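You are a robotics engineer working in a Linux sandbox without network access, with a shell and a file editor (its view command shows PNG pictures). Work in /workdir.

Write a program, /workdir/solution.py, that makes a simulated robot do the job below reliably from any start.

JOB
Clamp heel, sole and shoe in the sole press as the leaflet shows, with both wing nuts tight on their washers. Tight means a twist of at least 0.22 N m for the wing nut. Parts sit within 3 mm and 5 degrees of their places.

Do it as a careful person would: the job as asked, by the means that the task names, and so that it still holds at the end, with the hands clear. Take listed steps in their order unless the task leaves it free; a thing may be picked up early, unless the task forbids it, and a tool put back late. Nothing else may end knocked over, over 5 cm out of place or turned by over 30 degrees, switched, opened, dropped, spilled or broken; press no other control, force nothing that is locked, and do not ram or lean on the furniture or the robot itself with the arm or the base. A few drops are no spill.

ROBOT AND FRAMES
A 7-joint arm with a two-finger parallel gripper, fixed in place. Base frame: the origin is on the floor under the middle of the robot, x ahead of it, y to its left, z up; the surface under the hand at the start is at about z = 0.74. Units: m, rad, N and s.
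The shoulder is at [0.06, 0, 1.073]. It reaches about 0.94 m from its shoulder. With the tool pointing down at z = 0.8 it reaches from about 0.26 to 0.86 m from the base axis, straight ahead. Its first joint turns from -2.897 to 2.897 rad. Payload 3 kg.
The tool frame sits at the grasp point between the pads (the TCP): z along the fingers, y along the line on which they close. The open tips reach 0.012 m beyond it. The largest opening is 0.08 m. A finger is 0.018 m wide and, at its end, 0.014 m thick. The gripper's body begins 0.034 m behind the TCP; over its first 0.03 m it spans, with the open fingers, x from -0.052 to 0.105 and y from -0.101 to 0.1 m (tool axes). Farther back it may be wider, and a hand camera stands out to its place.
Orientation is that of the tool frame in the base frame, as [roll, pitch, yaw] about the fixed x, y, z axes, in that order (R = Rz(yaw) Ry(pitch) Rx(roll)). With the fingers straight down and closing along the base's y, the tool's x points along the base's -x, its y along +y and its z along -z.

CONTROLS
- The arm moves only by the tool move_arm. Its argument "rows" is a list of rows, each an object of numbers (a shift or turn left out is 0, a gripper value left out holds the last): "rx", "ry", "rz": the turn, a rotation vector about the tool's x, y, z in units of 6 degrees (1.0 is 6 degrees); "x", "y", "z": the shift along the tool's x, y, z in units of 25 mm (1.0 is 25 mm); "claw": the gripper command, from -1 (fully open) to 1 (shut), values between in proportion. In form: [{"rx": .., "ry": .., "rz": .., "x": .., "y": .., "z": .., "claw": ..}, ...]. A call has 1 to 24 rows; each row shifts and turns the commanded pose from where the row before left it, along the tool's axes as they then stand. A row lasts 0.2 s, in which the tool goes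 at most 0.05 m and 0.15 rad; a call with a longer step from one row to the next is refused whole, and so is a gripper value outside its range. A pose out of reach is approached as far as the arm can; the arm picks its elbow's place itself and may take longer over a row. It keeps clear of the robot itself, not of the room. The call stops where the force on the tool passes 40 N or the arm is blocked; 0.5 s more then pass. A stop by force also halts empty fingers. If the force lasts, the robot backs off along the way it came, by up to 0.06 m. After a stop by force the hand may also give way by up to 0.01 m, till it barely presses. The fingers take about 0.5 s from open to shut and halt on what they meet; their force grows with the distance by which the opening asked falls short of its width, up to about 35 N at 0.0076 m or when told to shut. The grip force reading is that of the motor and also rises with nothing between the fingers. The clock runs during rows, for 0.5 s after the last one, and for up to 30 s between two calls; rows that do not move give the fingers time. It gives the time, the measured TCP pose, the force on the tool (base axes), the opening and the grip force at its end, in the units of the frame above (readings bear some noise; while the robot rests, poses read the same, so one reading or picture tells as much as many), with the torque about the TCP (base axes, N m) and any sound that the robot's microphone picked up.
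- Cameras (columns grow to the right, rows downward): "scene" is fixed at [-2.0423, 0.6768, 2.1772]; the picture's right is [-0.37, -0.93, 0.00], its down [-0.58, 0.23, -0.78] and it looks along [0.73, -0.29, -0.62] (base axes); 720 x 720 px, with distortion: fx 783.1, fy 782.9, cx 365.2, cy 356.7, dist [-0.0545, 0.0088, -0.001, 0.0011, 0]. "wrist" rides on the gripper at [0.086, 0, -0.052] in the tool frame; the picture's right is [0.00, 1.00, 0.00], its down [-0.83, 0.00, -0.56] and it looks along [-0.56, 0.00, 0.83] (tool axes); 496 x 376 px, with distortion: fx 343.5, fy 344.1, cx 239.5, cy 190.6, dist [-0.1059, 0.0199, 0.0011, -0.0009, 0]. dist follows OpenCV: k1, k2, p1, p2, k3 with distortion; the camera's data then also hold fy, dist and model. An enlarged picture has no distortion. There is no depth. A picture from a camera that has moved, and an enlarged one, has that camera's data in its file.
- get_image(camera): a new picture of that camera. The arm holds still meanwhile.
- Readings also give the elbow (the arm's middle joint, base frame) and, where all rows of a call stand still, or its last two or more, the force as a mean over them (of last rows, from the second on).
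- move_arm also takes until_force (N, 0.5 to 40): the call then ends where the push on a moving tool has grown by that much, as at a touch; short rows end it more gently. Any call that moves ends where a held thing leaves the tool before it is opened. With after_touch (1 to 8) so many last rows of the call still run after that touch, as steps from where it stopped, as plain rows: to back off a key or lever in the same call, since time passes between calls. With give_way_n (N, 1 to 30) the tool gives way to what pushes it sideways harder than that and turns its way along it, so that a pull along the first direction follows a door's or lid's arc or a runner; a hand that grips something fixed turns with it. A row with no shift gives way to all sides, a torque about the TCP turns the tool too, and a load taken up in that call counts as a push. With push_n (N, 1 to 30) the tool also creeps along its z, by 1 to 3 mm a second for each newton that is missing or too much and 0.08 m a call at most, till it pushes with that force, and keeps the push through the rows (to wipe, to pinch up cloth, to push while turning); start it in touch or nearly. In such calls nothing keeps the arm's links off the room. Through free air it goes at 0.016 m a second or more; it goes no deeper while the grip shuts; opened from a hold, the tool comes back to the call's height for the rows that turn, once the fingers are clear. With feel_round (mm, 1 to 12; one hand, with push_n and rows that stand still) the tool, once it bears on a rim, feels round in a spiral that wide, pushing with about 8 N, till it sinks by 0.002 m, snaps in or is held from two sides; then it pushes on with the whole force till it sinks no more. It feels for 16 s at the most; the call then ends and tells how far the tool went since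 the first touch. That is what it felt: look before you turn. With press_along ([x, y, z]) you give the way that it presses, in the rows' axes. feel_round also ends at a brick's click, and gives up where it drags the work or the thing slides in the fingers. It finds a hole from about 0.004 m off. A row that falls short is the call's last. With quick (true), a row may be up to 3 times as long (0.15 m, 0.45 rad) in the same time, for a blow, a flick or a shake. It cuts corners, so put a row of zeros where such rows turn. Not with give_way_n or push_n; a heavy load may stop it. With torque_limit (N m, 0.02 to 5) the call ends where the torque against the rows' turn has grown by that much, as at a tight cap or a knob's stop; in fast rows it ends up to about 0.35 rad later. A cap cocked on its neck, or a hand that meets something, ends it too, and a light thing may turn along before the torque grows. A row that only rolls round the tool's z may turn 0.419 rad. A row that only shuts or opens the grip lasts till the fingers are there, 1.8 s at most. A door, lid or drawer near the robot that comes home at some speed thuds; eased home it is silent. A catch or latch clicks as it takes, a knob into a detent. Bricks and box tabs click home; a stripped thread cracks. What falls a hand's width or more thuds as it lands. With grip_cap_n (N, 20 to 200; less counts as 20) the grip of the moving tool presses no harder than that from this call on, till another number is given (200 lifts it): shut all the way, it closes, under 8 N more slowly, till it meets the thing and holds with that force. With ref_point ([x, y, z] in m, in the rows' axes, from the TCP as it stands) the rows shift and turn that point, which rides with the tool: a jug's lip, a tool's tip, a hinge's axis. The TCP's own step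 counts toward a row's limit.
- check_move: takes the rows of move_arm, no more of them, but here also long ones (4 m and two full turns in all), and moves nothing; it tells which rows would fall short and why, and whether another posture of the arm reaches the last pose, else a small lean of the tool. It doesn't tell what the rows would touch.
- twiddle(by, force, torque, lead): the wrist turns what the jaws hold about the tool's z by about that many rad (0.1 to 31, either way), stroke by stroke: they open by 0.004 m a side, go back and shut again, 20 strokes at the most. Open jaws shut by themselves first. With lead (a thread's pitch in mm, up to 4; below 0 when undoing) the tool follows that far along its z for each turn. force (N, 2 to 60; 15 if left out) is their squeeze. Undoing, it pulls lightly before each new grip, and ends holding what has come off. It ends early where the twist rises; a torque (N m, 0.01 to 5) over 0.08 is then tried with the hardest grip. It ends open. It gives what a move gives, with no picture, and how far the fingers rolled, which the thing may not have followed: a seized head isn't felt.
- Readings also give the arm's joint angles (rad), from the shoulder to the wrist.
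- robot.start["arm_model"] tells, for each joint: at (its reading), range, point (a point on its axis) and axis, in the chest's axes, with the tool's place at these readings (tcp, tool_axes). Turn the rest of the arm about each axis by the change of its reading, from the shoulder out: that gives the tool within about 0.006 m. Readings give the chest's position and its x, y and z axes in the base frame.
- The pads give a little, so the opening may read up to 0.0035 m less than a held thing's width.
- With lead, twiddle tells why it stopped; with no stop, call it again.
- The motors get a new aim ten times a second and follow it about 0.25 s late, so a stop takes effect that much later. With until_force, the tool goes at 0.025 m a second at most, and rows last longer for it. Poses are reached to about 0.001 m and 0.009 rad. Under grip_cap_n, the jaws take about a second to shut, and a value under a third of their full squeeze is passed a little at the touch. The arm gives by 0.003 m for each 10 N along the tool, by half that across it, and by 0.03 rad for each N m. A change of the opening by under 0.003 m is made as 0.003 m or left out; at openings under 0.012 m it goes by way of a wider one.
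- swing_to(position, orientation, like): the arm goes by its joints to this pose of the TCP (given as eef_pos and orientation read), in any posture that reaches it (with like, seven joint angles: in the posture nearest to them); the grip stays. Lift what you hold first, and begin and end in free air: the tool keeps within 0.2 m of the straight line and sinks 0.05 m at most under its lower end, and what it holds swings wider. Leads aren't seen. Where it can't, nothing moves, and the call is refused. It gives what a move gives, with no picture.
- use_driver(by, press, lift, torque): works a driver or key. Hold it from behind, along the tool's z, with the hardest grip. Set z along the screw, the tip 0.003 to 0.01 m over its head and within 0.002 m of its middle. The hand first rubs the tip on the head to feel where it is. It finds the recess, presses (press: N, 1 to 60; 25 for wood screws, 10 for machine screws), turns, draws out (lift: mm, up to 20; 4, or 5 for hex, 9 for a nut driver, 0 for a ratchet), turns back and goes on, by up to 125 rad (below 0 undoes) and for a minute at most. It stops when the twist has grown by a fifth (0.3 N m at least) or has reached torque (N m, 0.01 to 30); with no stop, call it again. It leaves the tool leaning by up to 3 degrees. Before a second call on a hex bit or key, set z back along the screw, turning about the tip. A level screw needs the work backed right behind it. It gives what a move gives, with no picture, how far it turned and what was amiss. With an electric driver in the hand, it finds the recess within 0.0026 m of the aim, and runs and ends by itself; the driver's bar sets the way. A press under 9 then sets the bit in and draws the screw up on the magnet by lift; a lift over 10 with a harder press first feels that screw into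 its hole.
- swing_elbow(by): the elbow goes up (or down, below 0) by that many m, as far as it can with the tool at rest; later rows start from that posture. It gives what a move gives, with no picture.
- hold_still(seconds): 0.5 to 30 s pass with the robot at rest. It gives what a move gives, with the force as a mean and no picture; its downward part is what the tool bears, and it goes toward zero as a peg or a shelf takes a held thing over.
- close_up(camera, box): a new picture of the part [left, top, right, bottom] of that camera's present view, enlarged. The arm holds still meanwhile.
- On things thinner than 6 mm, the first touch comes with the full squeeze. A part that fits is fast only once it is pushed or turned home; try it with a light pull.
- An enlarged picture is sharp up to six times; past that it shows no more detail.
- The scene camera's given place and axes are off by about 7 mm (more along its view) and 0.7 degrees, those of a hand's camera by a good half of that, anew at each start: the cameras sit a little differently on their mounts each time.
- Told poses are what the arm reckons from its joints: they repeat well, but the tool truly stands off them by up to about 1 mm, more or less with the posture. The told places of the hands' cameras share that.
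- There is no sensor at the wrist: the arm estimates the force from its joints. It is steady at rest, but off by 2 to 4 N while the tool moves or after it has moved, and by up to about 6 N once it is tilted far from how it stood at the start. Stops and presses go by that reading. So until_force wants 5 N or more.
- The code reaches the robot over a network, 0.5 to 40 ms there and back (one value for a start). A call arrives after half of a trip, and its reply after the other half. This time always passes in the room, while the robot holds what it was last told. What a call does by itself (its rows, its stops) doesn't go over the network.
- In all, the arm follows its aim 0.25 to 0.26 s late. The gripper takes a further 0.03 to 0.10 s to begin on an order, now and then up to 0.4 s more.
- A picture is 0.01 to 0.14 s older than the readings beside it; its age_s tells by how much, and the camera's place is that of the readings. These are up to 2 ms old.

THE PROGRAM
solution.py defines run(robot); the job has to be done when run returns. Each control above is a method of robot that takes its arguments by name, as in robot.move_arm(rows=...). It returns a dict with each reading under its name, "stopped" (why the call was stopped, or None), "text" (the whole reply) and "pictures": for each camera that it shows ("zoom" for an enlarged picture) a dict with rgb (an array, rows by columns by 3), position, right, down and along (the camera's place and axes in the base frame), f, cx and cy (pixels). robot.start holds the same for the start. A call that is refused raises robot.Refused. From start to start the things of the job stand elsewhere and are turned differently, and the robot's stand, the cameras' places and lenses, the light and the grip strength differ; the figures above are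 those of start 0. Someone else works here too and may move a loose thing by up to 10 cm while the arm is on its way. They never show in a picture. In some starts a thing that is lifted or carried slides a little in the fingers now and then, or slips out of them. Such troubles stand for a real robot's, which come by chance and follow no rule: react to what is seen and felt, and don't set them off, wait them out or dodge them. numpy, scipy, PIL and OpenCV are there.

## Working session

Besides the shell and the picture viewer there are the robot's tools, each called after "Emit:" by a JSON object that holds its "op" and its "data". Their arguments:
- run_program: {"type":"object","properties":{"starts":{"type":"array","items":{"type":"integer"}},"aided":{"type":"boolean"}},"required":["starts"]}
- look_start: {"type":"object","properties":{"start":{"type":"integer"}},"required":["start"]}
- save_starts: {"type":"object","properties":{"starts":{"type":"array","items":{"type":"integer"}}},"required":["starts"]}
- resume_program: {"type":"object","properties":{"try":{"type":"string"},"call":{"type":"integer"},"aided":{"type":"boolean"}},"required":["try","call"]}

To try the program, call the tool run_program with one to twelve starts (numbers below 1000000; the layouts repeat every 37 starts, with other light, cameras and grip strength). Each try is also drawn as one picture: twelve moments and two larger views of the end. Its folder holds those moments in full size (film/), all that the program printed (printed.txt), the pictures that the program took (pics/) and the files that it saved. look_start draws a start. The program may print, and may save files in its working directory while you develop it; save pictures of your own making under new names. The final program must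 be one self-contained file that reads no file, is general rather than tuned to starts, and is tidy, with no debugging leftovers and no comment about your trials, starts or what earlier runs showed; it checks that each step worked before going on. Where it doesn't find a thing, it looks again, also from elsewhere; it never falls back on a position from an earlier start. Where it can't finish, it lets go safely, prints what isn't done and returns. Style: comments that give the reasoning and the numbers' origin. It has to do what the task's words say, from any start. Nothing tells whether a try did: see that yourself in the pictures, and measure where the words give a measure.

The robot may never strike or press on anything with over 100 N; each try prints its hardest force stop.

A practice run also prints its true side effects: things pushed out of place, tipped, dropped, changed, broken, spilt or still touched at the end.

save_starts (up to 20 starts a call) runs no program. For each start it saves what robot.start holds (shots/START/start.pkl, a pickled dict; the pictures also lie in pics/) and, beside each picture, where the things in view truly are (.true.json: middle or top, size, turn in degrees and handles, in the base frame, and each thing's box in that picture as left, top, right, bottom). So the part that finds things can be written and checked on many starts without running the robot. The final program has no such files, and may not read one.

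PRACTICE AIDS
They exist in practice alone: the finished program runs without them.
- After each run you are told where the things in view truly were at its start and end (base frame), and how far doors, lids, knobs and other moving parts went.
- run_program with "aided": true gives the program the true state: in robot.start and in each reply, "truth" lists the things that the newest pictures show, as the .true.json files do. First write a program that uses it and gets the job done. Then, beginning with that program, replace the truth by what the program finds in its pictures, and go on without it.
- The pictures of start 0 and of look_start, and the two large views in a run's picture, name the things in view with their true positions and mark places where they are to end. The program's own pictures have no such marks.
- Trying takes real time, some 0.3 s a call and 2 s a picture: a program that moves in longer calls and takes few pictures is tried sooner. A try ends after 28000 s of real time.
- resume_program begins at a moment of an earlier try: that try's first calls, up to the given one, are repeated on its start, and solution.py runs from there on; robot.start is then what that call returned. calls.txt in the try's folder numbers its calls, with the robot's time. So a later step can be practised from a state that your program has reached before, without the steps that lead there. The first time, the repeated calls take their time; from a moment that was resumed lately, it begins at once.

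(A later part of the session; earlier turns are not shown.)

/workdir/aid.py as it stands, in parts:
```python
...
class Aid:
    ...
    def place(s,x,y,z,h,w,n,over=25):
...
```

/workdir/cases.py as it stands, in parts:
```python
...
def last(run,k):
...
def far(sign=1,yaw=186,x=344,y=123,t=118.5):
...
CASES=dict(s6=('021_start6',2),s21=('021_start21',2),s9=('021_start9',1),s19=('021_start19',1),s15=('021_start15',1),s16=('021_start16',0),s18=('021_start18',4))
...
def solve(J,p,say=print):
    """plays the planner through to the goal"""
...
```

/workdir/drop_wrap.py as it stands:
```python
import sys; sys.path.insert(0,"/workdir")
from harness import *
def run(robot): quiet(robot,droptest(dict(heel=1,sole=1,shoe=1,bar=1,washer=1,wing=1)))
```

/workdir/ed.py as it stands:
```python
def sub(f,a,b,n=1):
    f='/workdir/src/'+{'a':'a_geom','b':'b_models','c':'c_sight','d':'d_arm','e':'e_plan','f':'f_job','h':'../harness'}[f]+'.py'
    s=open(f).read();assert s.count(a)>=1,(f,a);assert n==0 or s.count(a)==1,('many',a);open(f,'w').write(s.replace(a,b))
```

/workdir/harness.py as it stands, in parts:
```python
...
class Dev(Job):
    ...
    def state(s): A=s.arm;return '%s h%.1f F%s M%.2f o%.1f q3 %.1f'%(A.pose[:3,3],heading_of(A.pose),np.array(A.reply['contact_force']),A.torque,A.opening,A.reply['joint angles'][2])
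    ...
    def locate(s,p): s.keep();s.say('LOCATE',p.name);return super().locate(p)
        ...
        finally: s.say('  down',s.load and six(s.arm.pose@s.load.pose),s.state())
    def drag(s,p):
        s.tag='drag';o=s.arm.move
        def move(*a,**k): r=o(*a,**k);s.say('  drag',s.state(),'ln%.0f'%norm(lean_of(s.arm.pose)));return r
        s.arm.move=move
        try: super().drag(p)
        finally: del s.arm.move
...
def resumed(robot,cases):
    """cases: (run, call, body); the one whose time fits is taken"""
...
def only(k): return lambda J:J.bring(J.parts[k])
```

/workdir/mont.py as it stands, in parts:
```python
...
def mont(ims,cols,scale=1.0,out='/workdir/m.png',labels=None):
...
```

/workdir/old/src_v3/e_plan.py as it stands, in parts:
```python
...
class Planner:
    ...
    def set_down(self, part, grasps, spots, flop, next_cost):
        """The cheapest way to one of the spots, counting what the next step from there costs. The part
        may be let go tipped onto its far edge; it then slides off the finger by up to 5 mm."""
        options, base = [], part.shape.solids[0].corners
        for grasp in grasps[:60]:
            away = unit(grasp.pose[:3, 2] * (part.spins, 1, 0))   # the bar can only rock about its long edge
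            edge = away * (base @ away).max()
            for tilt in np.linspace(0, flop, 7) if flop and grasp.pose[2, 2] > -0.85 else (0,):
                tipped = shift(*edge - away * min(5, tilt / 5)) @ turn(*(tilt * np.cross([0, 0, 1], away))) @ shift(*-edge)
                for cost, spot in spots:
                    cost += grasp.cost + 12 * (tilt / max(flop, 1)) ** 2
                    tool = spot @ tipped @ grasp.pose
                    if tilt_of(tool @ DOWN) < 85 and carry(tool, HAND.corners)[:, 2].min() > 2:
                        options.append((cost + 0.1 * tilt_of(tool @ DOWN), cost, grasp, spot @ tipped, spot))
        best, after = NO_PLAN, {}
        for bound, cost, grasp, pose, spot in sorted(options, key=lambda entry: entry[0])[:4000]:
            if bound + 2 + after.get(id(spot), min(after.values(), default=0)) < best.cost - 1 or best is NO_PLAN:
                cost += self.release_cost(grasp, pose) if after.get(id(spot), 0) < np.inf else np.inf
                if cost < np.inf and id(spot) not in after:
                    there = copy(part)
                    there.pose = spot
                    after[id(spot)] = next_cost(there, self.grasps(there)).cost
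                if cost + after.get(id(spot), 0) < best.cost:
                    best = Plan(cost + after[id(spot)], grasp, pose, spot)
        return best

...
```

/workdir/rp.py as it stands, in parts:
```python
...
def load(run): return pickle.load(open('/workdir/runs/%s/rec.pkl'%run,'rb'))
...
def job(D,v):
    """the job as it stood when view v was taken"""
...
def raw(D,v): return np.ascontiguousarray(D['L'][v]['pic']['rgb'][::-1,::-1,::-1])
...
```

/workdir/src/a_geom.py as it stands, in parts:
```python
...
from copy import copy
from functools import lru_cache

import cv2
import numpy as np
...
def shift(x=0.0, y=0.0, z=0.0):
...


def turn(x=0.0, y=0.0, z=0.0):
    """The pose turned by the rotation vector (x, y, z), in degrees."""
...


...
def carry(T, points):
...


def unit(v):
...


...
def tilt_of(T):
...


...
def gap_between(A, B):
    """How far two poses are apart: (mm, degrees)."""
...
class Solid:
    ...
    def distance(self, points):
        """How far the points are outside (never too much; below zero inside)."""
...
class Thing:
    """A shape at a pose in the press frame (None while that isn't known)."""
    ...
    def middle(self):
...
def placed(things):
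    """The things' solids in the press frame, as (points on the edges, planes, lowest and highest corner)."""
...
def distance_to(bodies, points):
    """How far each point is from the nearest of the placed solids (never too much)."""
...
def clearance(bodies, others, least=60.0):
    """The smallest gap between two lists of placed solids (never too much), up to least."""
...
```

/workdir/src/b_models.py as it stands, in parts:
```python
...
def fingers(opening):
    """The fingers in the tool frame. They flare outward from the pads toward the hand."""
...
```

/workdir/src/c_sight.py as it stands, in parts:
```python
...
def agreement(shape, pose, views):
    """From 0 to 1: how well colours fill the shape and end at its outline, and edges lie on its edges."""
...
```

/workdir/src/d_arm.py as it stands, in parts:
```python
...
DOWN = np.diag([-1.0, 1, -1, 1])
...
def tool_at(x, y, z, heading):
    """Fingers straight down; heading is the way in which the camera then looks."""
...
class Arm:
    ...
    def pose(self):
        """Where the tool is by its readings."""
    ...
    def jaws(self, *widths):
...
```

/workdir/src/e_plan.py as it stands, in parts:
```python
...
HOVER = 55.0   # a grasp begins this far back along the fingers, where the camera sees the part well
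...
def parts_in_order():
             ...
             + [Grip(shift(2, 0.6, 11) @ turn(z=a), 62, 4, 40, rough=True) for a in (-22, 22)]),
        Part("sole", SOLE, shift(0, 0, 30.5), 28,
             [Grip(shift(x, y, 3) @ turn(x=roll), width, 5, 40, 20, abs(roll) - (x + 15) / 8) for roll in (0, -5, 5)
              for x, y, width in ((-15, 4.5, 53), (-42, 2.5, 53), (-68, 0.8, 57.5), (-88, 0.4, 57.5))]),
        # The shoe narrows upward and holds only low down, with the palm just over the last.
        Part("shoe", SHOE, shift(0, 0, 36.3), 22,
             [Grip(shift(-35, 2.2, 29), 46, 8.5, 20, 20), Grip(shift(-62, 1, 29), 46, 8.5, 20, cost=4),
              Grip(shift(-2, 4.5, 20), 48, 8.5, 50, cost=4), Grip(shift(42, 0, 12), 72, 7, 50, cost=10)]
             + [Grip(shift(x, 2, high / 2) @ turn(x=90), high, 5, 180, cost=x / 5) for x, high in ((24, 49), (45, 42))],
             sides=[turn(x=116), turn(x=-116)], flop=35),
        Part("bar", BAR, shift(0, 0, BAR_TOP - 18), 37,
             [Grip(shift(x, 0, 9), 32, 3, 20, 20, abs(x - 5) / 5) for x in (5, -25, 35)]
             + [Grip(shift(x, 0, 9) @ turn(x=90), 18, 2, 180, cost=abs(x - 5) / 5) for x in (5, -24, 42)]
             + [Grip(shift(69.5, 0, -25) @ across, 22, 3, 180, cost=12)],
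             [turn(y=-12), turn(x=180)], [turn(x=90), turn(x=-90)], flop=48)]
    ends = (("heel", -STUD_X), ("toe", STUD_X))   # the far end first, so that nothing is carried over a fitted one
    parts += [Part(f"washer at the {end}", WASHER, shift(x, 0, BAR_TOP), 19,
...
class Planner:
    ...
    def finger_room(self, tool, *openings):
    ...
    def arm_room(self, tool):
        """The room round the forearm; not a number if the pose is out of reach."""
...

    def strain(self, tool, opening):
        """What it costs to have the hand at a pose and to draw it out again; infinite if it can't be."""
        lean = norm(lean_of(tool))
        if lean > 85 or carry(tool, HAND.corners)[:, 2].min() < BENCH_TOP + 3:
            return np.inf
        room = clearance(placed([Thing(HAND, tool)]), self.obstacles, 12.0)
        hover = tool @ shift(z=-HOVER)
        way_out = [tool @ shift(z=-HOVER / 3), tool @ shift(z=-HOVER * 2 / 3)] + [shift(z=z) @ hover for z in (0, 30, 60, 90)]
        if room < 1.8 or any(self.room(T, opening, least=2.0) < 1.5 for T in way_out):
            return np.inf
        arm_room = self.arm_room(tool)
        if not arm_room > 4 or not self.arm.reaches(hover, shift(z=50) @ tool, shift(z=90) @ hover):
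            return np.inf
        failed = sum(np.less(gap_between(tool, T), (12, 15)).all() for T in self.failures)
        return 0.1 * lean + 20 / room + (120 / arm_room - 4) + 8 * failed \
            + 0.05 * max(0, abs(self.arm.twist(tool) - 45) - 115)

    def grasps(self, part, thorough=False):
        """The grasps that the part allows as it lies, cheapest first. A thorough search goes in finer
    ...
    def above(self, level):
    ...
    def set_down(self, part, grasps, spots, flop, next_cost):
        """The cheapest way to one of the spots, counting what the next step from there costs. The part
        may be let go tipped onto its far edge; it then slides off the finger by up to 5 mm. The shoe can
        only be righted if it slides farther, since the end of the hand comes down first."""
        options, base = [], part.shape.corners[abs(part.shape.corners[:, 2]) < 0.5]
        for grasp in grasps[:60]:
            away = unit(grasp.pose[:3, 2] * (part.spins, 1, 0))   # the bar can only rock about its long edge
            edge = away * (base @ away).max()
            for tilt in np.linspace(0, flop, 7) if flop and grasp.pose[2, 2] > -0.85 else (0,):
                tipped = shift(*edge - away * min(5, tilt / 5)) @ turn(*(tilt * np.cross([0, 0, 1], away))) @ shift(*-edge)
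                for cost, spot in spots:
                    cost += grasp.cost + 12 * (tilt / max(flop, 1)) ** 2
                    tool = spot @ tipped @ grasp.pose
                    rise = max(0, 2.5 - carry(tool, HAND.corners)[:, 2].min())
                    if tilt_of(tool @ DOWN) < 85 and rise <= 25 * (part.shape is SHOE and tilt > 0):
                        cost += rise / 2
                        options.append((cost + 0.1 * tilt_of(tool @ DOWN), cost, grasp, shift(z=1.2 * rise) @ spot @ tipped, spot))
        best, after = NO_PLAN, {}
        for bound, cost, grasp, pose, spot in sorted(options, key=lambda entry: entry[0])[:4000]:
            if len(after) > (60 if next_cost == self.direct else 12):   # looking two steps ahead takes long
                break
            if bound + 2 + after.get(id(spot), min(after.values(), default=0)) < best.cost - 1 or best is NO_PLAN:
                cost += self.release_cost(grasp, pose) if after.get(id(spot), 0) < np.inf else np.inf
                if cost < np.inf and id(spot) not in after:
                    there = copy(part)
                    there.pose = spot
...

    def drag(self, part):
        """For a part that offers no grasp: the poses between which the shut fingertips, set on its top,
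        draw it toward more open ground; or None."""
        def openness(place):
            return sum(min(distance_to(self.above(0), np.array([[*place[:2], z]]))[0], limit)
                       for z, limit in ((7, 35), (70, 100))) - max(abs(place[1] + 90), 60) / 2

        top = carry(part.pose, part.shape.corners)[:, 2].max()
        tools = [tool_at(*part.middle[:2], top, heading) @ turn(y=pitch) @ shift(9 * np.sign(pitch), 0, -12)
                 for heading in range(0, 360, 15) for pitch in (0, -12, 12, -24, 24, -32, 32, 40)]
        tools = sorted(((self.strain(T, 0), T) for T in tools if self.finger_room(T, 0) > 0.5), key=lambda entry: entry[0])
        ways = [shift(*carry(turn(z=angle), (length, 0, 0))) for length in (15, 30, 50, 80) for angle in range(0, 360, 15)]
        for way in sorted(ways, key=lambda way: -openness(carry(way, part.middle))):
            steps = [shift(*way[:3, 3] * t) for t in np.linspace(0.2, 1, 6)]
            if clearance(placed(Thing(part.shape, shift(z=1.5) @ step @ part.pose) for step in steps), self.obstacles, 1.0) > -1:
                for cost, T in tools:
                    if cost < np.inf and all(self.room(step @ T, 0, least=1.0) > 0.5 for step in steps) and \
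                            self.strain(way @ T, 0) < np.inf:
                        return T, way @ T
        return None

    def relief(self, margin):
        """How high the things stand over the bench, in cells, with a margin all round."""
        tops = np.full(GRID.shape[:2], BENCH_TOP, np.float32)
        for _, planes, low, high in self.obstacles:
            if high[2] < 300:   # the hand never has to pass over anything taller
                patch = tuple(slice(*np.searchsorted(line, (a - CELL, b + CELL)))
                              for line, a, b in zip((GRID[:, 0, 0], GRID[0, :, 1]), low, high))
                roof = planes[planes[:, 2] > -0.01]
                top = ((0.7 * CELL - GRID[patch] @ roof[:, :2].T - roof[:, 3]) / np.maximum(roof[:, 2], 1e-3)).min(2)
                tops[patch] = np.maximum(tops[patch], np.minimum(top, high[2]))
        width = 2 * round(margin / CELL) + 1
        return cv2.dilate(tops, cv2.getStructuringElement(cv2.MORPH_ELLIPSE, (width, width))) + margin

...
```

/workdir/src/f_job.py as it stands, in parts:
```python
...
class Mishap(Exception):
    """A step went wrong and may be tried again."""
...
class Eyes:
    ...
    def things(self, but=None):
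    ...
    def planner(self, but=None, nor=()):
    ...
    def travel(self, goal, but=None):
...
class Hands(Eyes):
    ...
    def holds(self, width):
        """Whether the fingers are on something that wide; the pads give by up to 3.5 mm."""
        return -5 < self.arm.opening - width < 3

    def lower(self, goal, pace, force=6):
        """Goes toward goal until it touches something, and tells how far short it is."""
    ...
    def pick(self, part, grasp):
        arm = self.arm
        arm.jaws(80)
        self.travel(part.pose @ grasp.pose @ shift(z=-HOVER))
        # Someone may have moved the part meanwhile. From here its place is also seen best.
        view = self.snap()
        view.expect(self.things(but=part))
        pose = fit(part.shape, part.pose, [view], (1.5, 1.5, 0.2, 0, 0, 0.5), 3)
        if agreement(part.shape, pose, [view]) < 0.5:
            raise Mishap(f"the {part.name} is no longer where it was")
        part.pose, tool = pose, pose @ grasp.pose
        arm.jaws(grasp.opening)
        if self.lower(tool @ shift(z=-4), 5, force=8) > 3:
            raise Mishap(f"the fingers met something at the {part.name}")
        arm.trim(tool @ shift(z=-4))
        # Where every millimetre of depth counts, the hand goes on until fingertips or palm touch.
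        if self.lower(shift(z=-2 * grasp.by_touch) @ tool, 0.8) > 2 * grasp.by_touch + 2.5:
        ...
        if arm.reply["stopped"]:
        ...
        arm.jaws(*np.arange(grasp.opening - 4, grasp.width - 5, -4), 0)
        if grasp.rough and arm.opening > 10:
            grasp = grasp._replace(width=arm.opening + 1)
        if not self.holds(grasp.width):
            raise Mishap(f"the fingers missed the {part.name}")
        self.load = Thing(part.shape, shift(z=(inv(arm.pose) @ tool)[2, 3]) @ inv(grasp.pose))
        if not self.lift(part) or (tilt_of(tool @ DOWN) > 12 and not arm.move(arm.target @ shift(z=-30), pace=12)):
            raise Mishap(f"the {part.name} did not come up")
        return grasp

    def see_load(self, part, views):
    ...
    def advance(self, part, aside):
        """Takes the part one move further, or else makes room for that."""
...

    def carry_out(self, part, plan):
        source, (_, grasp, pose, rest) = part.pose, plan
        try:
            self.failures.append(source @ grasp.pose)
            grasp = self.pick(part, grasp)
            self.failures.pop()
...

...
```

```bash
cd /workdir && export OMP_NUM_THREADS=1 OPENBLAS_NUM_THREADS=1; cat > p1.py <<'E'
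from ed import sub
import re
s=open('src/e_plan.py').read();a=s.index('    def drag(self, part):');b=s.index('    def relief(')
s=s[:a]+'''    def openness(self, place):
        """The room round a place for the fingers and, higher up, the hand; best in front of the press."""
        room = distance_to(self.above(0), np.array([[*place[:2], z] for z in (7, 70)]))
        return np.minimum(room, (35, 100)).sum() - max(abs(place[1] + 90), 60) / 2

    def stroke(self, part):
        """For a part that offers no grasp: how the shut fingertips move it toward open ground, from behind
        or else from on top. Gives the tool's first pose, the shift from there, and whether it is on top."""
        itself, steps = placed([part]), np.linspace(0, 1, 7)[:, None]
        low = *part.middle[:2], (carry(part.pose, part.shape.corners)[:, 2].min() + part.middle[2]) / 2
        ways = [carry(turn(z=angle), (length, 0, 0)) for length in (15, 30, 50, 80) for angle in range(0, 360, 15)]
        ways = [way for way in ways if clearance(placed(
            Thing(part.shape, shift(*step + (0, 0, 2)) @ part.pose) for step in steps[1:] * way), self.obstacles, 1.0) > -1]
        ways.sort(key=lambda way: -self.openness(part.middle + way))
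        tips = [tool_at(0, 0, 0, heading) @ turn(y=pitch) @ shift(9 * np.sign(pitch), 0, -12)
                for pitch in (0, -12, 12, -24, 24, -32, 32, 40) for heading in range(0, 360, 15)]
        for way, on_top, tip in product(ways[:1 + len(ways) // 2], (False, True)[part.shape is WASHER:], tips):
            out = np.array([0, 0, 1]) if on_top else -unit(way)
            T = shift(*low + out * (part.shape.size / 2 + 30)) @ tip
            for _ in range(6):
                T = shift(*out * (3 * (not on_top) - clearance(placed([Thing(fingers(0), T)]), itself, 99.0))) @ T
            if not self.failed(T) and all(self.finger_room(shift(*step) @ T, 0) > 0.5 for step in steps * way) and \\
                    all(self.strain(shift(*step) @ T, 0) < np.inf for step in steps[::2] * way) and \\
                    clearance(placed([Thing(HAND, T)]), itself, 2.0) > 1.8:
                return T, shift(*way), on_top
        return None, None, False

'''+s[b:]
open('src/e_plan.py','w').write(s)
sub('a','from functools import lru_cache\n','from functools import lru_cache\nfrom itertools import product\n')
sub('e','''        failed = sum(np.less(gap_between(tool, T), (12, 15)).all() for T in self.failures)
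        return 0.1 * lean + 20 / room + (120 / arm_room - 4) + 8 * failed \\''','''        return 0.1 * lean + 20 / room + (120 / arm_room - 4) + 8 * self.failed(tool) \\''')
sub('e','''    def strain(self, tool, opening):''','''    def failed(self, tool):
        """How often much the same pose has come to nothing."""
        return sum(np.less(gap_between(tool, T), (12, 15)).all() for T in self.failures)

    def strain(self, tool, opening):''')
sub('e','((24, 49), (45, 42))','((24, 46.5), (45, 40))')
s=open('src/f_job.py').read();a=s.index('    def drag(self, part):');b=s.index('    def carry_out(')
s=s[:a]+'''    def drag(self, part):
        arm = self.arm
        start, way, on_top = self.planner(but=part).stroke(part)
        if start is None:
            raise Mishap(f"the {part.name} can't be taken as it lies")
        self.failures.append(start)   # if the part stays where it is, the next stroke is another one
        self.travel(start @ shift(z=-HOVER))
        arm.jaws(0)
        if self.lower(start @ shift(z=-4), 4, force=8) < 3:
            self.lower(shift(z=-8 * on_top) @ start, 0.6, force=5)
            arm.move(way @ shift(z=-0.7 * on_top) @ arm.target, pace=3, until_force=10)
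            part.pose = shift(*(arm.pose - start)[:2, 3]) @ part.pose
        arm.move(arm.target @ shift(z=-HOVER), pace=12)

'''+s[b:]
open('src/f_job.py','w').write(s)
sub('f','''        """Whether the fingers are on something that wide; the pads give by up to 3.5 mm."""
        return -5 < self.arm.opening - width < 3
''','''        """Whether a part that was taken at that width is still in the fingers, even if it has slid."""
        return self.arm.opening > width / 3 - 2
''')
sub('f','''        if grasp.rough and arm.opening > 10:
            grasp = grasp._replace(width=arm.opening + 1)
        if not self.holds(grasp.width):
''','''        # The pads give by up to 3.5 mm.
        if not (self.holds(grasp.width) if grasp.rough else -5 < arm.opening - grasp.width < 3):
''')
sub('f','''did not come up")
        return grasp
''','''did not come up")
''')
sub('f','grasp = self.pick(part, grasp)','self.pick(part, grasp)')
E
python p1.py; cat > e4.py <<'E'
from cases import *
def st(J,p): t=time.time();T,w,o=J.planner(p).stroke(p);print(T is not None and (six(T@DOWN),w[:2,3],o),time.time()-t)
st(*last(*CASES['s18']));st(*far(1,192));st(*last('023_start8',2))
E
python e4.py
```

```text
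('(-24.2 -37.3 31.2 y90.0 t32.0)', array([ 25. , -43.3]), True) 3.9933104515075684
('(344.3 124.2 23.2 y75.0 t32.0)', array([10.61, 10.61]), True) 2.5300962924957275
('(-178.5 -80.5 76.8 y15.0 t0.0)', array([-40.  , -69.28]), True) 0.4315342903137207
```

Emit:
{"op": "resume_program", "data": {"try": "021_start8", "call": 172, "aided": true}}

```text
start 8: the program ran to its end; ended at 1209 s after 308 calls; force stops 0; side effects: none; picture: runs/024_start8/film.png
truly, at the start (base frame, m): heel block middle [0.698, 0.313, 0.757], turned 80.0 degrees; leather sole middle [0.16, 0.663, 0.76], turned 45.0 degrees; small patent shoe middle [0.242, 0.581, 0.784], turned 45.0 degrees; press bar middle [0.372, 0.319, 0.769], turned 156.0 degrees; press washer middle [0.712, 0.21, 0.758], turned -45.0 degrees; press washer middle [0.67, 0.168, 0.758], turned -45.0 degrees; wing nut middle [0.486, 0.117, 0.76], turned -171.0 degrees; wing nut middle [0.642, 0.038, 0.76], turned 119.0 degrees; press board middle [0.419, 0.404, 0.772], turned -45.0 degrees; sole press middle [0.461, 0.447, 0.821], turned -45.0 degrees
truly, at the end (base frame, m): heel block middle [0.399, 0.508, 0.771], turned -45.0 degrees; leather sole middle [0.462, 0.447, 0.782], turned -44.0 degrees; small patent shoe middle [0.275, 0.515, 0.771], turned 51.0 degrees; press bar middle [0.517, 0.208, 0.769], turned 105.0 degrees; press washer middle [0.712, 0.21, 0.758], turned -45.0 degrees; press washer middle [0.67, 0.168, 0.758], turned -45.0 degrees; wing nut middle [0.486, 0.117, 0.76], turned -171.0 degrees; wing nut middle [0.642, 0.038, 0.76], turned 119.0 degrees; press board middle [0.419, 0.405, 0.772], turned -45.0 degrees; sole press middle [0.461, 0.447,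 0.821], turned -45.0 degrees
Trying again: the fingers met something at the shoe.
Trying again: the shoe is no longer where it was.
Trying again: the shoe is no longer where it was.
#478 1206s v94 NOT DONE the shoe could not be fitted
```

Emit:
{"op": "resume_program", "data": {"try": "021_start18", "call": 497, "aided": true}}

```text
start 18: the program ran to its end; ended at 1157 s after 77 calls; force stops 0; side effects: none; picture: runs/025_start18/film.png
truly, at the start (base frame, m): heel block middle [0.791, 0.201, 0.761], turned 47.0 degrees; leather sole middle [0.266, 0.557, 0.76], turned 45.0 degrees; small patent shoe middle [0.354, 0.502, 0.784], turned 47.0 degrees; press bar middle [0.447, 0.221, 0.789], turned -45.0 degrees; press washer middle [0.818, 0.104, 0.758], turned -45.0 degrees; press washer middle [0.776, 0.062, 0.758], turned -45.0 degrees; wing nut middle [0.51, 0.07, 0.751], turned 171.0 degrees; wing nut middle [0.742, -0.065, 0.76], turned 3.0 degrees; press board middle [0.525, 0.299, 0.772], turned -45.0 degrees; sole press middle [0.567, 0.341, 0.821], turned -45.0 degrees
truly, at the end (base frame, m): heel block middle [0.505, 0.404, 0.771], turned -45.0 degrees; leather sole middle [0.568, 0.341, 0.782], turned -45.0 degrees; small patent shoe middle [0.568, 0.341, 0.82], turned -45.0 degrees; press bar middle [0.569, 0.341, 0.848], turned -45.0 degrees; press washer middle [0.818, 0.104, 0.758], turned -45.0 degrees; press washer middle [0.462, 0.447, 0.883], turned 55.0 degrees; wing nut middle [0.51, 0.07, 0.751], turned 171.0 degrees; wing nut middle [0.742, -0.065, 0.76], turned 3.0 degrees; sole press middle [0.567, 0.341, 0.821], turned -45.0 degrees; press board middle [0.525, 0.299, 0.772], turned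 -45.0 degrees
#572 1153s v18 DONE
```

```bash
cd /workdir && grep -v "refit\|LOCATE\|fixtures\|fitted \|survey" runs/024_start8/log.txt | sed -n 8,50p | cut -c1-150; echo;  grep -v "refit\|LOCATE\|fixtures\|fitted \|survey" runs/025_start18/log.txt | head -6 | cut -c1-150
```

```text
#220 487s v16 inspect shoe True 0.79 (-47.3 -78.5 39.0 y-3.8 t116.3) truth-[-0.2 -0.4 -1.5] y-4 t116
#220 487s v16 pick shoe w46 c12 tw80 ln26 
#232 518s v17   picked [ 0.5  0.3 -0. ] [ -25.2 -116.9   74. ] h176.5 F[ 0.1  1.3 -5.2] M-0.12 o44.1 q3 -0.2
#232 518s v17 put (-248.3 -90.0 41.5 y90.0 t35.0) ln55
#235 526s v18   load 0.77 [0. 0. 0.] [0. 0. 0.] truth-[ 3.1 -4.9 -2.3] y93 t38
#240 532s v18   down (-248.4 -90.6 37.5 y90.1 t35.2) [-240.7  -66.6   60.5] h-89.9 F[ 0.5  2.5 -4. ] M-0.11 o42.8 q3 0.1
#248 550s v21 inspect shoe False 0.57 (-217.1 -83.4 39.2 y101.1 t116.9) truth-[ 1.2  0.6 -1.3] y101 t116
#254 563s v24 inspect shoe True 0.69 (-216.7 -83.3 39.7 y101.1 t116.3) truth-[ 0.7  0.5 -2.2] y101 t116
#256 600s v24   drag [-187.   -76.4  131.5] h14.9 F[0.8 0.6 0.3] M0.02 o79.8 q3 -0.2 ln0
#258 604s v24   drag [-186.8  -75.5   80.8] h14.9 F[ 0.2 -0.4 -1.3] M0.13 o0.0 q3 -0.2 ln0
#259 608s v24   drag [-186.3  -75.8   76.1] h14.9 F[ 0.5  0.6 -0.9] M0.10 o0.0 q3 -0.2 ln0
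#261 614s v24   drag [-226.9 -145.7   75.6] h14.9 F[0.1 0.3 0. ] M-0.08 o0.0 q3 -0.2 ln0
#262 616s v24   drag [-226.8 -145.5  131.2] h14.9 F[-0.2 -0.2 -0.8] M-0.23 o0.0 q3 -0.2 ln0
#268 626s v27 inspect shoe False 0.66 (-222.5 -92.0 39.0 y104.2 t116.6) truth-[ 0.6 -0.2 -1.3] y104 t116
#274 639s v30 inspect shoe True 0.67 (-222.3 -91.7 39.4 y104.2 t116.4) truth-[ 0.3 -0.5 -1.9] y104 t116
#274 639s v30 pick shoe w46 c27 tw-14 ln33 tips
Trying again: the fingers met something at the shoe.
#299 703s v38 inspect shoe True 0.68 (-222.2 -91.4 39.4 y104.1 t116.5) truth-[ 0.2 -0.7 -1.9] y104 t116
#299 703s v38 pick shoe w46 c35 tw-14 ln33 tips
Trying again: the shoe is no longer where it was.
#318 754s v46 inspect shoe True 0.71 (-222.4 -91.4 38.2 y104.2 t116.4) truth-[ 0.5 -0.8 -0.6] y104 t116
#318 754s v46 pick shoe w46 c22 tw-13 ln31 tips
Trying again: the shoe is no longer where it was.
#337 820s v54 inspect shoe True 0.67 (-222.4 -91.6 39.2 y104.1 t116.4) truth-[ 0.4 -0.6 -1.7] y104 t116
#337 820s v54 pick shoe w46 c43 tw-14 ln33 tips
Trying again: the fingers met something at the shoe.
#362 885s v62 inspect shoe True 0.68 (-222.4 -91.3 39.2 y104.2 t116.4) truth-[ 0.5 -0.9 -1.6] y104 t116
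#362 885s v62 pick shoe w46 c52 tw-14 ln33 tips
Trying again: the fingers met something at the shoe.
#388 953s v70 inspect shoe True 0.67 (-222.2 -91.1 39.4 y104.2 t116.4) truth-[ 0.2 -1.  -1.8] y104 t116
#388 953s v70 pick shoe w46 c60 tw-14 ln33 tips
Trying again: the fingers met something at the shoe.
#413 1015s v78 inspect shoe True 0.70 (-222.2 -91.4 38.3 y104.1 t116.3) truth-[ 0.9 -0.1 -0.8] y104 t116
#413 1015s v78 pick shoe w46 c68 tw-13 ln31 
#425 1048s v79   picked [-0.7 -0.1  0. ] [-188.7  -72.6   74. ] h100.9 F[-1.   1.5 -3.1] M-0.30 o47.3 q3 0.5
#425 1048s v79 put (-248.3 -90.0 44.0 y90.0 t35.0) ln56
#427 1052s v80   load 0.77 [0. 0. 0.] [0. 0. 0.] truth-[ 2.4 -2.4 -1.9] y93 t36
#432 1059s v80   down (-247.9 -89.9 40.3 y90.0 t34.8) [-242.3  -72.    64.7] h97.9 F[ 0.8  2.1 -3.9] M-0.03 o47.3 q3 -0.7
#443 1078s v83 inspect shoe False 0.66 (-210.5 -88.3 39.6 y96.3 t116.5) truth-[ 0.4  0.2 -2. ] y96 t116
#452 1094s v86 inspect shoe True 0.62 (-210.2 -88.5 39.7 y96.3 t116.3) truth-[ 0.   0.4 -2.2] y96 t116
#452 1094s v86 pick shoe w46 c22 tw-16 ln27 tips
Trying again: the shoe is no longer where it was.
#471 1158s v94 inspect shoe True 0.62 (-210.1 -87.7 39.2 y96.3 t116.4) truth-[-0.  -0.4 -1.7] y96 t116

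#511 1027s v7 inspect washer at the heel True 0.81 (-24.2 -38.5 14.0 y-26.1 t0.0) truth-[ 1.4  0.  -0.3] y2 t0
#511 1027s v7 pick wash w26 c23 tw13 ln30 tips
#524 1072s v8   picked [-0.3  0.2  0.1] [-23.6 -54.4  67.3] h93.7 F[0.1 0.5 0.3] M0.01 o22.7 q3 0.5
#524 1072s v8 put (-30.0 -130.0 0.0 y30.0 t0.0) ln30
#526 1076s v9   load 0.73 [-6.4 -0.   3.2] [-0.1  6.4  0.1] truth-[ 5.7 -3.2 -1.1] y38 t2
#531 1083s v9   down (-36.3 -126.6 0.9 y30.2 t6.4) [ -30.4 -130.1   15.9] h150.2 F[-0.6 -0.3 -0.1] M-0.03 o22.7 q3 0.8
```

```bash
cd /workdir && export OMP_NUM_THREADS=1 OPENBLAS_NUM_THREADS=1; cat > p1.py <<'E'
from ed import sub
sub('e','''                    rise = max(0, 2.5 - carry(tool, HAND.corners)[:, 2].min())
                    if tilt_of(tool @ DOWN) < 85 and rise <= 25 * (part.shape is SHOE and tilt > 0):
                        cost += rise / 2
                        options.append((cost + 0.1 * tilt_of(tool @ DOWN), cost, grasp, shift(z=1.2 * rise) @ spot @ tipped, spot))
''','''                    if tilt_of(tool @ DOWN) < 85 and carry(tool, HAND.corners)[:, 2].min() > 2:
                        options.append((cost + 0.1 * tilt_of(tool @ DOWN), cost, grasp, spot @ tipped, spot))
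''')
sub('e',''' The shoe can
        only be righted if it slides farther, since the end of the hand comes down first."""''','"""')
sub('e','flop=35','flop=45')
sub('f','''        if agreement(part.shape, pose, [view]) < 0.5:
''','''        if agreement(part.shape, pose, [view]) < 0.5 / self.planner().failed(part.pose @ grasp.pose):
''')
sub('h','''    def drag(s,p):''','''    def lower(s,T,*a,**k):
        r=super().lower(T,*a,**k)
        if r>2.4 and not s.load: s.say('  short %.1f'%r,s.state())
        return r
    def drag(s,p):''')
E
python p1.py; cat > e4.py <<'E'
from cases import *
g=np.mgrid[-120:120:2,-40:40:2,0.5:72:2].reshape(3,-1).T;m=np.min([s.distance(g) for s in SHOE.solids],0)<0;print(g[m].mean(0),m.sum()*8/1000)
D=load('024_start8');J=job(D,17);p=J.parts[2]
for q in J.parts[:2]: q.fitted=True
solve(J,p)
J=job(D,31);p=J.parts[2];P=J.planner(p);g=(P.grasps(p) or P.grasps(p,True))[0];T=p.pose@g.pose
print(six(T@DOWN),g.opening,[[round(clearance(placed([Thing(S,T)]),placed([t])),1) for t in J.things()[:7]] for S in (HAND,fingers(round(g.opening)))],P.arm_room(T))
mont([raw(D,i) for i in (16,17,29,30)],2,0.9)
E
python e4.py; grep LOCATE runs/024_start8/log.txt | head -3
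```

```text
[-5.32  1.22 21.13] 415.512
    shoe w46 c45 ln26 tw80 -> (-250.0 -90.0 0.1 y90.0 t0.0) t45 ln45 8s
    shoe w46 c7 ln0 tw149 -> goal t0 ln0 1s
#172 0s v0 LOCATE shoe
#214 476s v13 LOCATE shoe
#242 537s v18 LOCATE shoeTraceback (most recent call last):
    m, n = a.shape[-2:]
    ^^^^
ValueError: not enough values to unpack (expected 2, got 0)

During handling of the above exception, another exception occurred:

Traceback (most recent call last):
  File "/workdir/e4.py", line 6, in <module>
    J=job(D,31);p=J.parts[2];P=J.planner(p);g=(P.grasps(p) or P.grasps(p,True))[0];T=p.pose@g.pose
                                               ~~~~~~~~^^^
  File "/workdir/src/e_plan.py", line 129, in grasps
    found, itself = [], placed([part])
                        ~~~~~~^^^^^^^^
  File "/workdir/src/a_geom.py", line 185, in placed
    back = inv(thing.pose)
numpy.linalg.LinAlgError: 0-dimensional array given. Array must be at least two-dimensional
```

View /workdir/m.png

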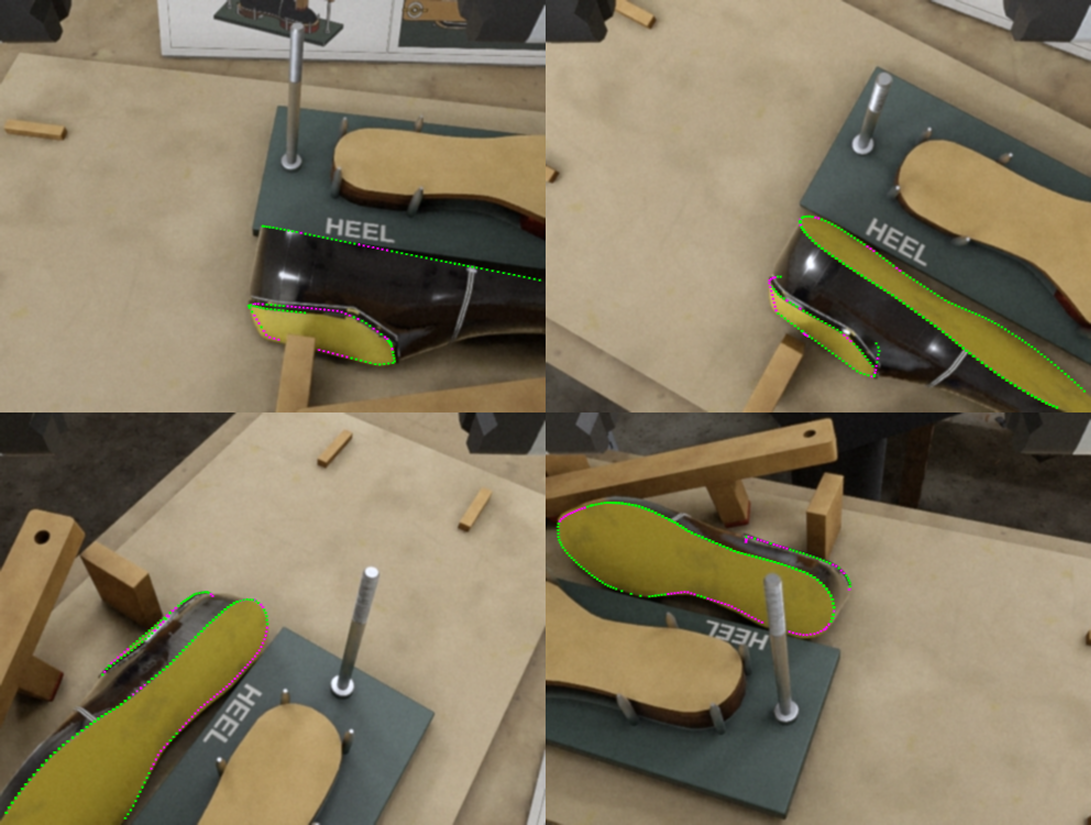

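```bash
cd /workdir && export OMP_NUM_THREADS=1; sed -i 's/job(D,31)/job(D,30)/; /^solve/d; /^g=np/d' e4.py; python e4.py; cat >> harness.py <<'E'
def steps(k,n):
    def body(J):
        p=J.parts[k]
        for _ in range(n):
            try: J.locate(p);J.advance(p,False)
            except Mishap as e: print('Trying again',e);p.pose=None
        J.locate(p)
    return body
E
cat > solution.py <<'E'
import sys; sys.path.insert(0,"/workdir")
from harness import *
def run(robot): resumed(robot,[('024_start8',214,steps(2,2)),('021_start21',173,only(2)),('021_start15',108,only(1))])
E
```

```text
(-202.0 -61.9 41.8 y94.9 t33.3) 56.5 [[np.float64(10.3), np.float64(7.5), 60.0, np.float64(6.3), np.float64(3.1), np.float64(2.1), 60.0], [np.float64(-0.5), np.float64(10.2), 60.0, np.float64(39.0), np.float64(34.3), np.float64(2.2), 60.0]] 30.0
```

Emit:
{"op": "resume_program", "data": {"try": "024_start8", "call": 214, "aided": true}}

```text
start 8: the program ran to its end; ended at 610 s after 64 calls; force stops 0; side effects: none; picture: runs/026_start8/film.png
truly, at the start (base frame, m): heel block middle [0.698, 0.313, 0.757], turned 80.0 degrees; leather sole middle [0.16, 0.663, 0.76], turned 45.0 degrees; small patent shoe middle [0.242, 0.581, 0.784], turned 45.0 degrees; press bar middle [0.372, 0.319, 0.769], turned 156.0 degrees; press washer middle [0.712, 0.21, 0.758], turned -45.0 degrees; press washer middle [0.67, 0.168, 0.758], turned -45.0 degrees; wing nut middle [0.486, 0.117, 0.76], turned -171.0 degrees; wing nut middle [0.642, 0.038, 0.76], turned 119.0 degrees; press board middle [0.419, 0.404, 0.772], turned -45.0 degrees; sole press middle [0.461, 0.447, 0.821], turned -45.0 degrees
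truly, at the end (base frame, m): heel block middle [0.399, 0.508, 0.771], turned -45.0 degrees; leather sole middle [0.461, 0.447, 0.782], turned -44.0 degrees; small patent shoe middle [0.461, 0.447, 0.82], turned -45.0 degrees; press bar middle [0.517, 0.208, 0.769], turned 105.0 degrees; press washer middle [0.712, 0.21, 0.758], turned -45.0 degrees; press washer middle [0.67, 0.168, 0.758], turned -45.0 degrees; wing nut middle [0.486, 0.117, 0.76], turned -171.0 degrees; wing nut middle [0.642, 0.038, 0.76], turned 119.0 degrees; sole press middle [0.461, 0.447, 0.821], turned -45.0 degrees; press board middle [0.419, 0.404, 0.772], turned -45.0 degrees; sole press leaflet middle [0.567, 0.683, 0.873], turned -38.0 degrees
#276 603s v13 DONE
```

Emit:
{"op": "resume_program", "data": {"try": "021_start21", "call": 173, "aided": true}}

```text
start 21: the program ran to its end; ended at 594 s after 119 calls; force stops 0; side effects: none; picture: runs/027_start21/film.png
truly, at the start (base frame, m): heel block middle [0.715, 0.193, 0.762], turned 153.0 degrees; leather sole middle [0.196, 0.557, 0.76], turned 45.0 degrees; small patent shoe middle [0.277, 0.475, 0.784], turned 45.0 degrees; press bar middle [0.376, 0.221, 0.789], turned -45.0 degrees; press washer middle [0.747, 0.104, 0.758], turned -45.0 degrees; press washer middle [0.705, 0.062, 0.758], turned -45.0 degrees; wing nut middle [0.564, -0.056, 0.751], turned 131.0 degrees; wing nut middle [0.603, -0.026, 0.76], turned 159.0 degrees; sole press middle [0.496, 0.341, 0.821], turned -45.0 degrees; press board middle [0.454, 0.298, 0.772], turned -45.0 degrees; sole press leaflet middle [0.693, 0.514, 0.873], turned -44.0 degrees
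truly, at the end (base frame, m): heel block middle [0.435, 0.404, 0.771], turned -44.0 degrees; leather sole middle [0.497, 0.34, 0.782], turned -45.0 degrees; small patent shoe middle [0.497, 0.341, 0.82], turned -45.0 degrees; press bar middle [0.442, 0.212, 0.769], turned -15.0 degrees; press washer middle [0.747, 0.104, 0.758], turned -45.0 degrees; press washer middle [0.705, 0.062, 0.758], turned -45.0 degrees; wing nut middle [0.564, -0.056, 0.751], turned 131.0 degrees; wing nut middle [0.603, -0.026, 0.76], turned 159.0 degrees; sole press middle [0.496, 0.341, 0.821], turned -45.0 degrees; press board middle [0.454, 0.298, 0.772], turned -45.0 degrees; sole press leaflet middle [0.693, 0.514, 0.873], turned -44.0 degrees
#290 587s v26 DONE
```

Emit:
{"op": "resume_program", "data": {"try": "021_start15", "call": 108, "aided": true}}

```text
start 15: the program ran to its end; ended at 465 s after 104 calls; force stops 0; side effects: none; picture: runs/028_start15/film.png
truly, at the start (base frame, m): heel block middle [0.698, 0.322, 0.757], turned 46.0 degrees; leather sole middle [0.16, 0.663, 0.76], turned 45.0 degrees; small patent shoe middle [0.241, 0.582, 0.784], turned 45.0 degrees; press bar middle [0.341, 0.327, 0.789], turned -45.0 degrees; press washer middle [0.712, 0.21, 0.758], turned -45.0 degrees; press washer middle [0.67, 0.168, 0.758], turned -45.0 degrees; wing nut middle [0.364, 0.217, 0.751], turned 123.0 degrees; wing nut middle [0.619, 0.055, 0.76], turned 40.0 degrees; press board middle [0.418, 0.405, 0.772], turned -45.0 degrees; sole press middle [0.461, 0.447, 0.821], turned -45.0 degrees
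truly, at the end (base frame, m): heel block middle [0.4, 0.509, 0.771], turned -46.0 degrees; leather sole middle [0.463, 0.446, 0.782], turned -45.0 degrees; small patent shoe middle [0.207, 0.602, 0.784], turned 44.0 degrees; press bar middle [0.33, 0.295, 0.769], turned -48.0 degrees; press washer middle [0.67, 0.168, 0.758], turned -45.0 degrees; wing nut middle [0.364, 0.216, 0.752], turned 124.0 degrees; wing nut middle [0.619, 0.055, 0.76], turned 40.0 degrees; sole press middle [0.461, 0.447, 0.821], turned -45.0 degrees; press board middle [0.418, 0.405, 0.772], turned -45.0 degrees; sole press leaflet middle [0.672, 0.62, 0.873], turned -43.0 degrees
#210 462s v25 DONE
```

```bash
cd /workdir && grep -hE "pick |put |Trying|drag" runs/027_start21/log.txt runs/028_start15/log.txt | cut -c1-80; cp drop_wrap.py solution.py
```

```text
#204 428s v11 pick bar w32 c4 tw101 ln0 
#215 451s v12 put (50.0 -130.0 35.8 y30.0 t12.0) ln12
#230 475s v16 pick shoe w46 c11 tw95 ln9 tips
#243 502s v17 put (-250.0 -110.0 0.1 y90.0 t0.0) ln0
#259 529s v21 pick shoe w46 c5 tw155 ln0 tips
#271 555s v22 put (0.0 0.0 36.3 y0.0 t0.0) ln0
#128 310s v10 pick shoe w46 c5 tw-30 ln0 tips
#139 335s v11 put (-290.0 -70.0 0.1 y90.0 t0.0) ln0
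#154 356s v15 pick sole w58 c31 tw80 ln12 tips
#167 381s v16 put (250.0 -150.0 0.0 y150.0 t0.0) ln11
#183 412s v20 pick sole w53 c8 tw88 ln0 tips
#194 432s v21 put (0.0 0.0 30.5 y0.0 t0.0) ln0
```

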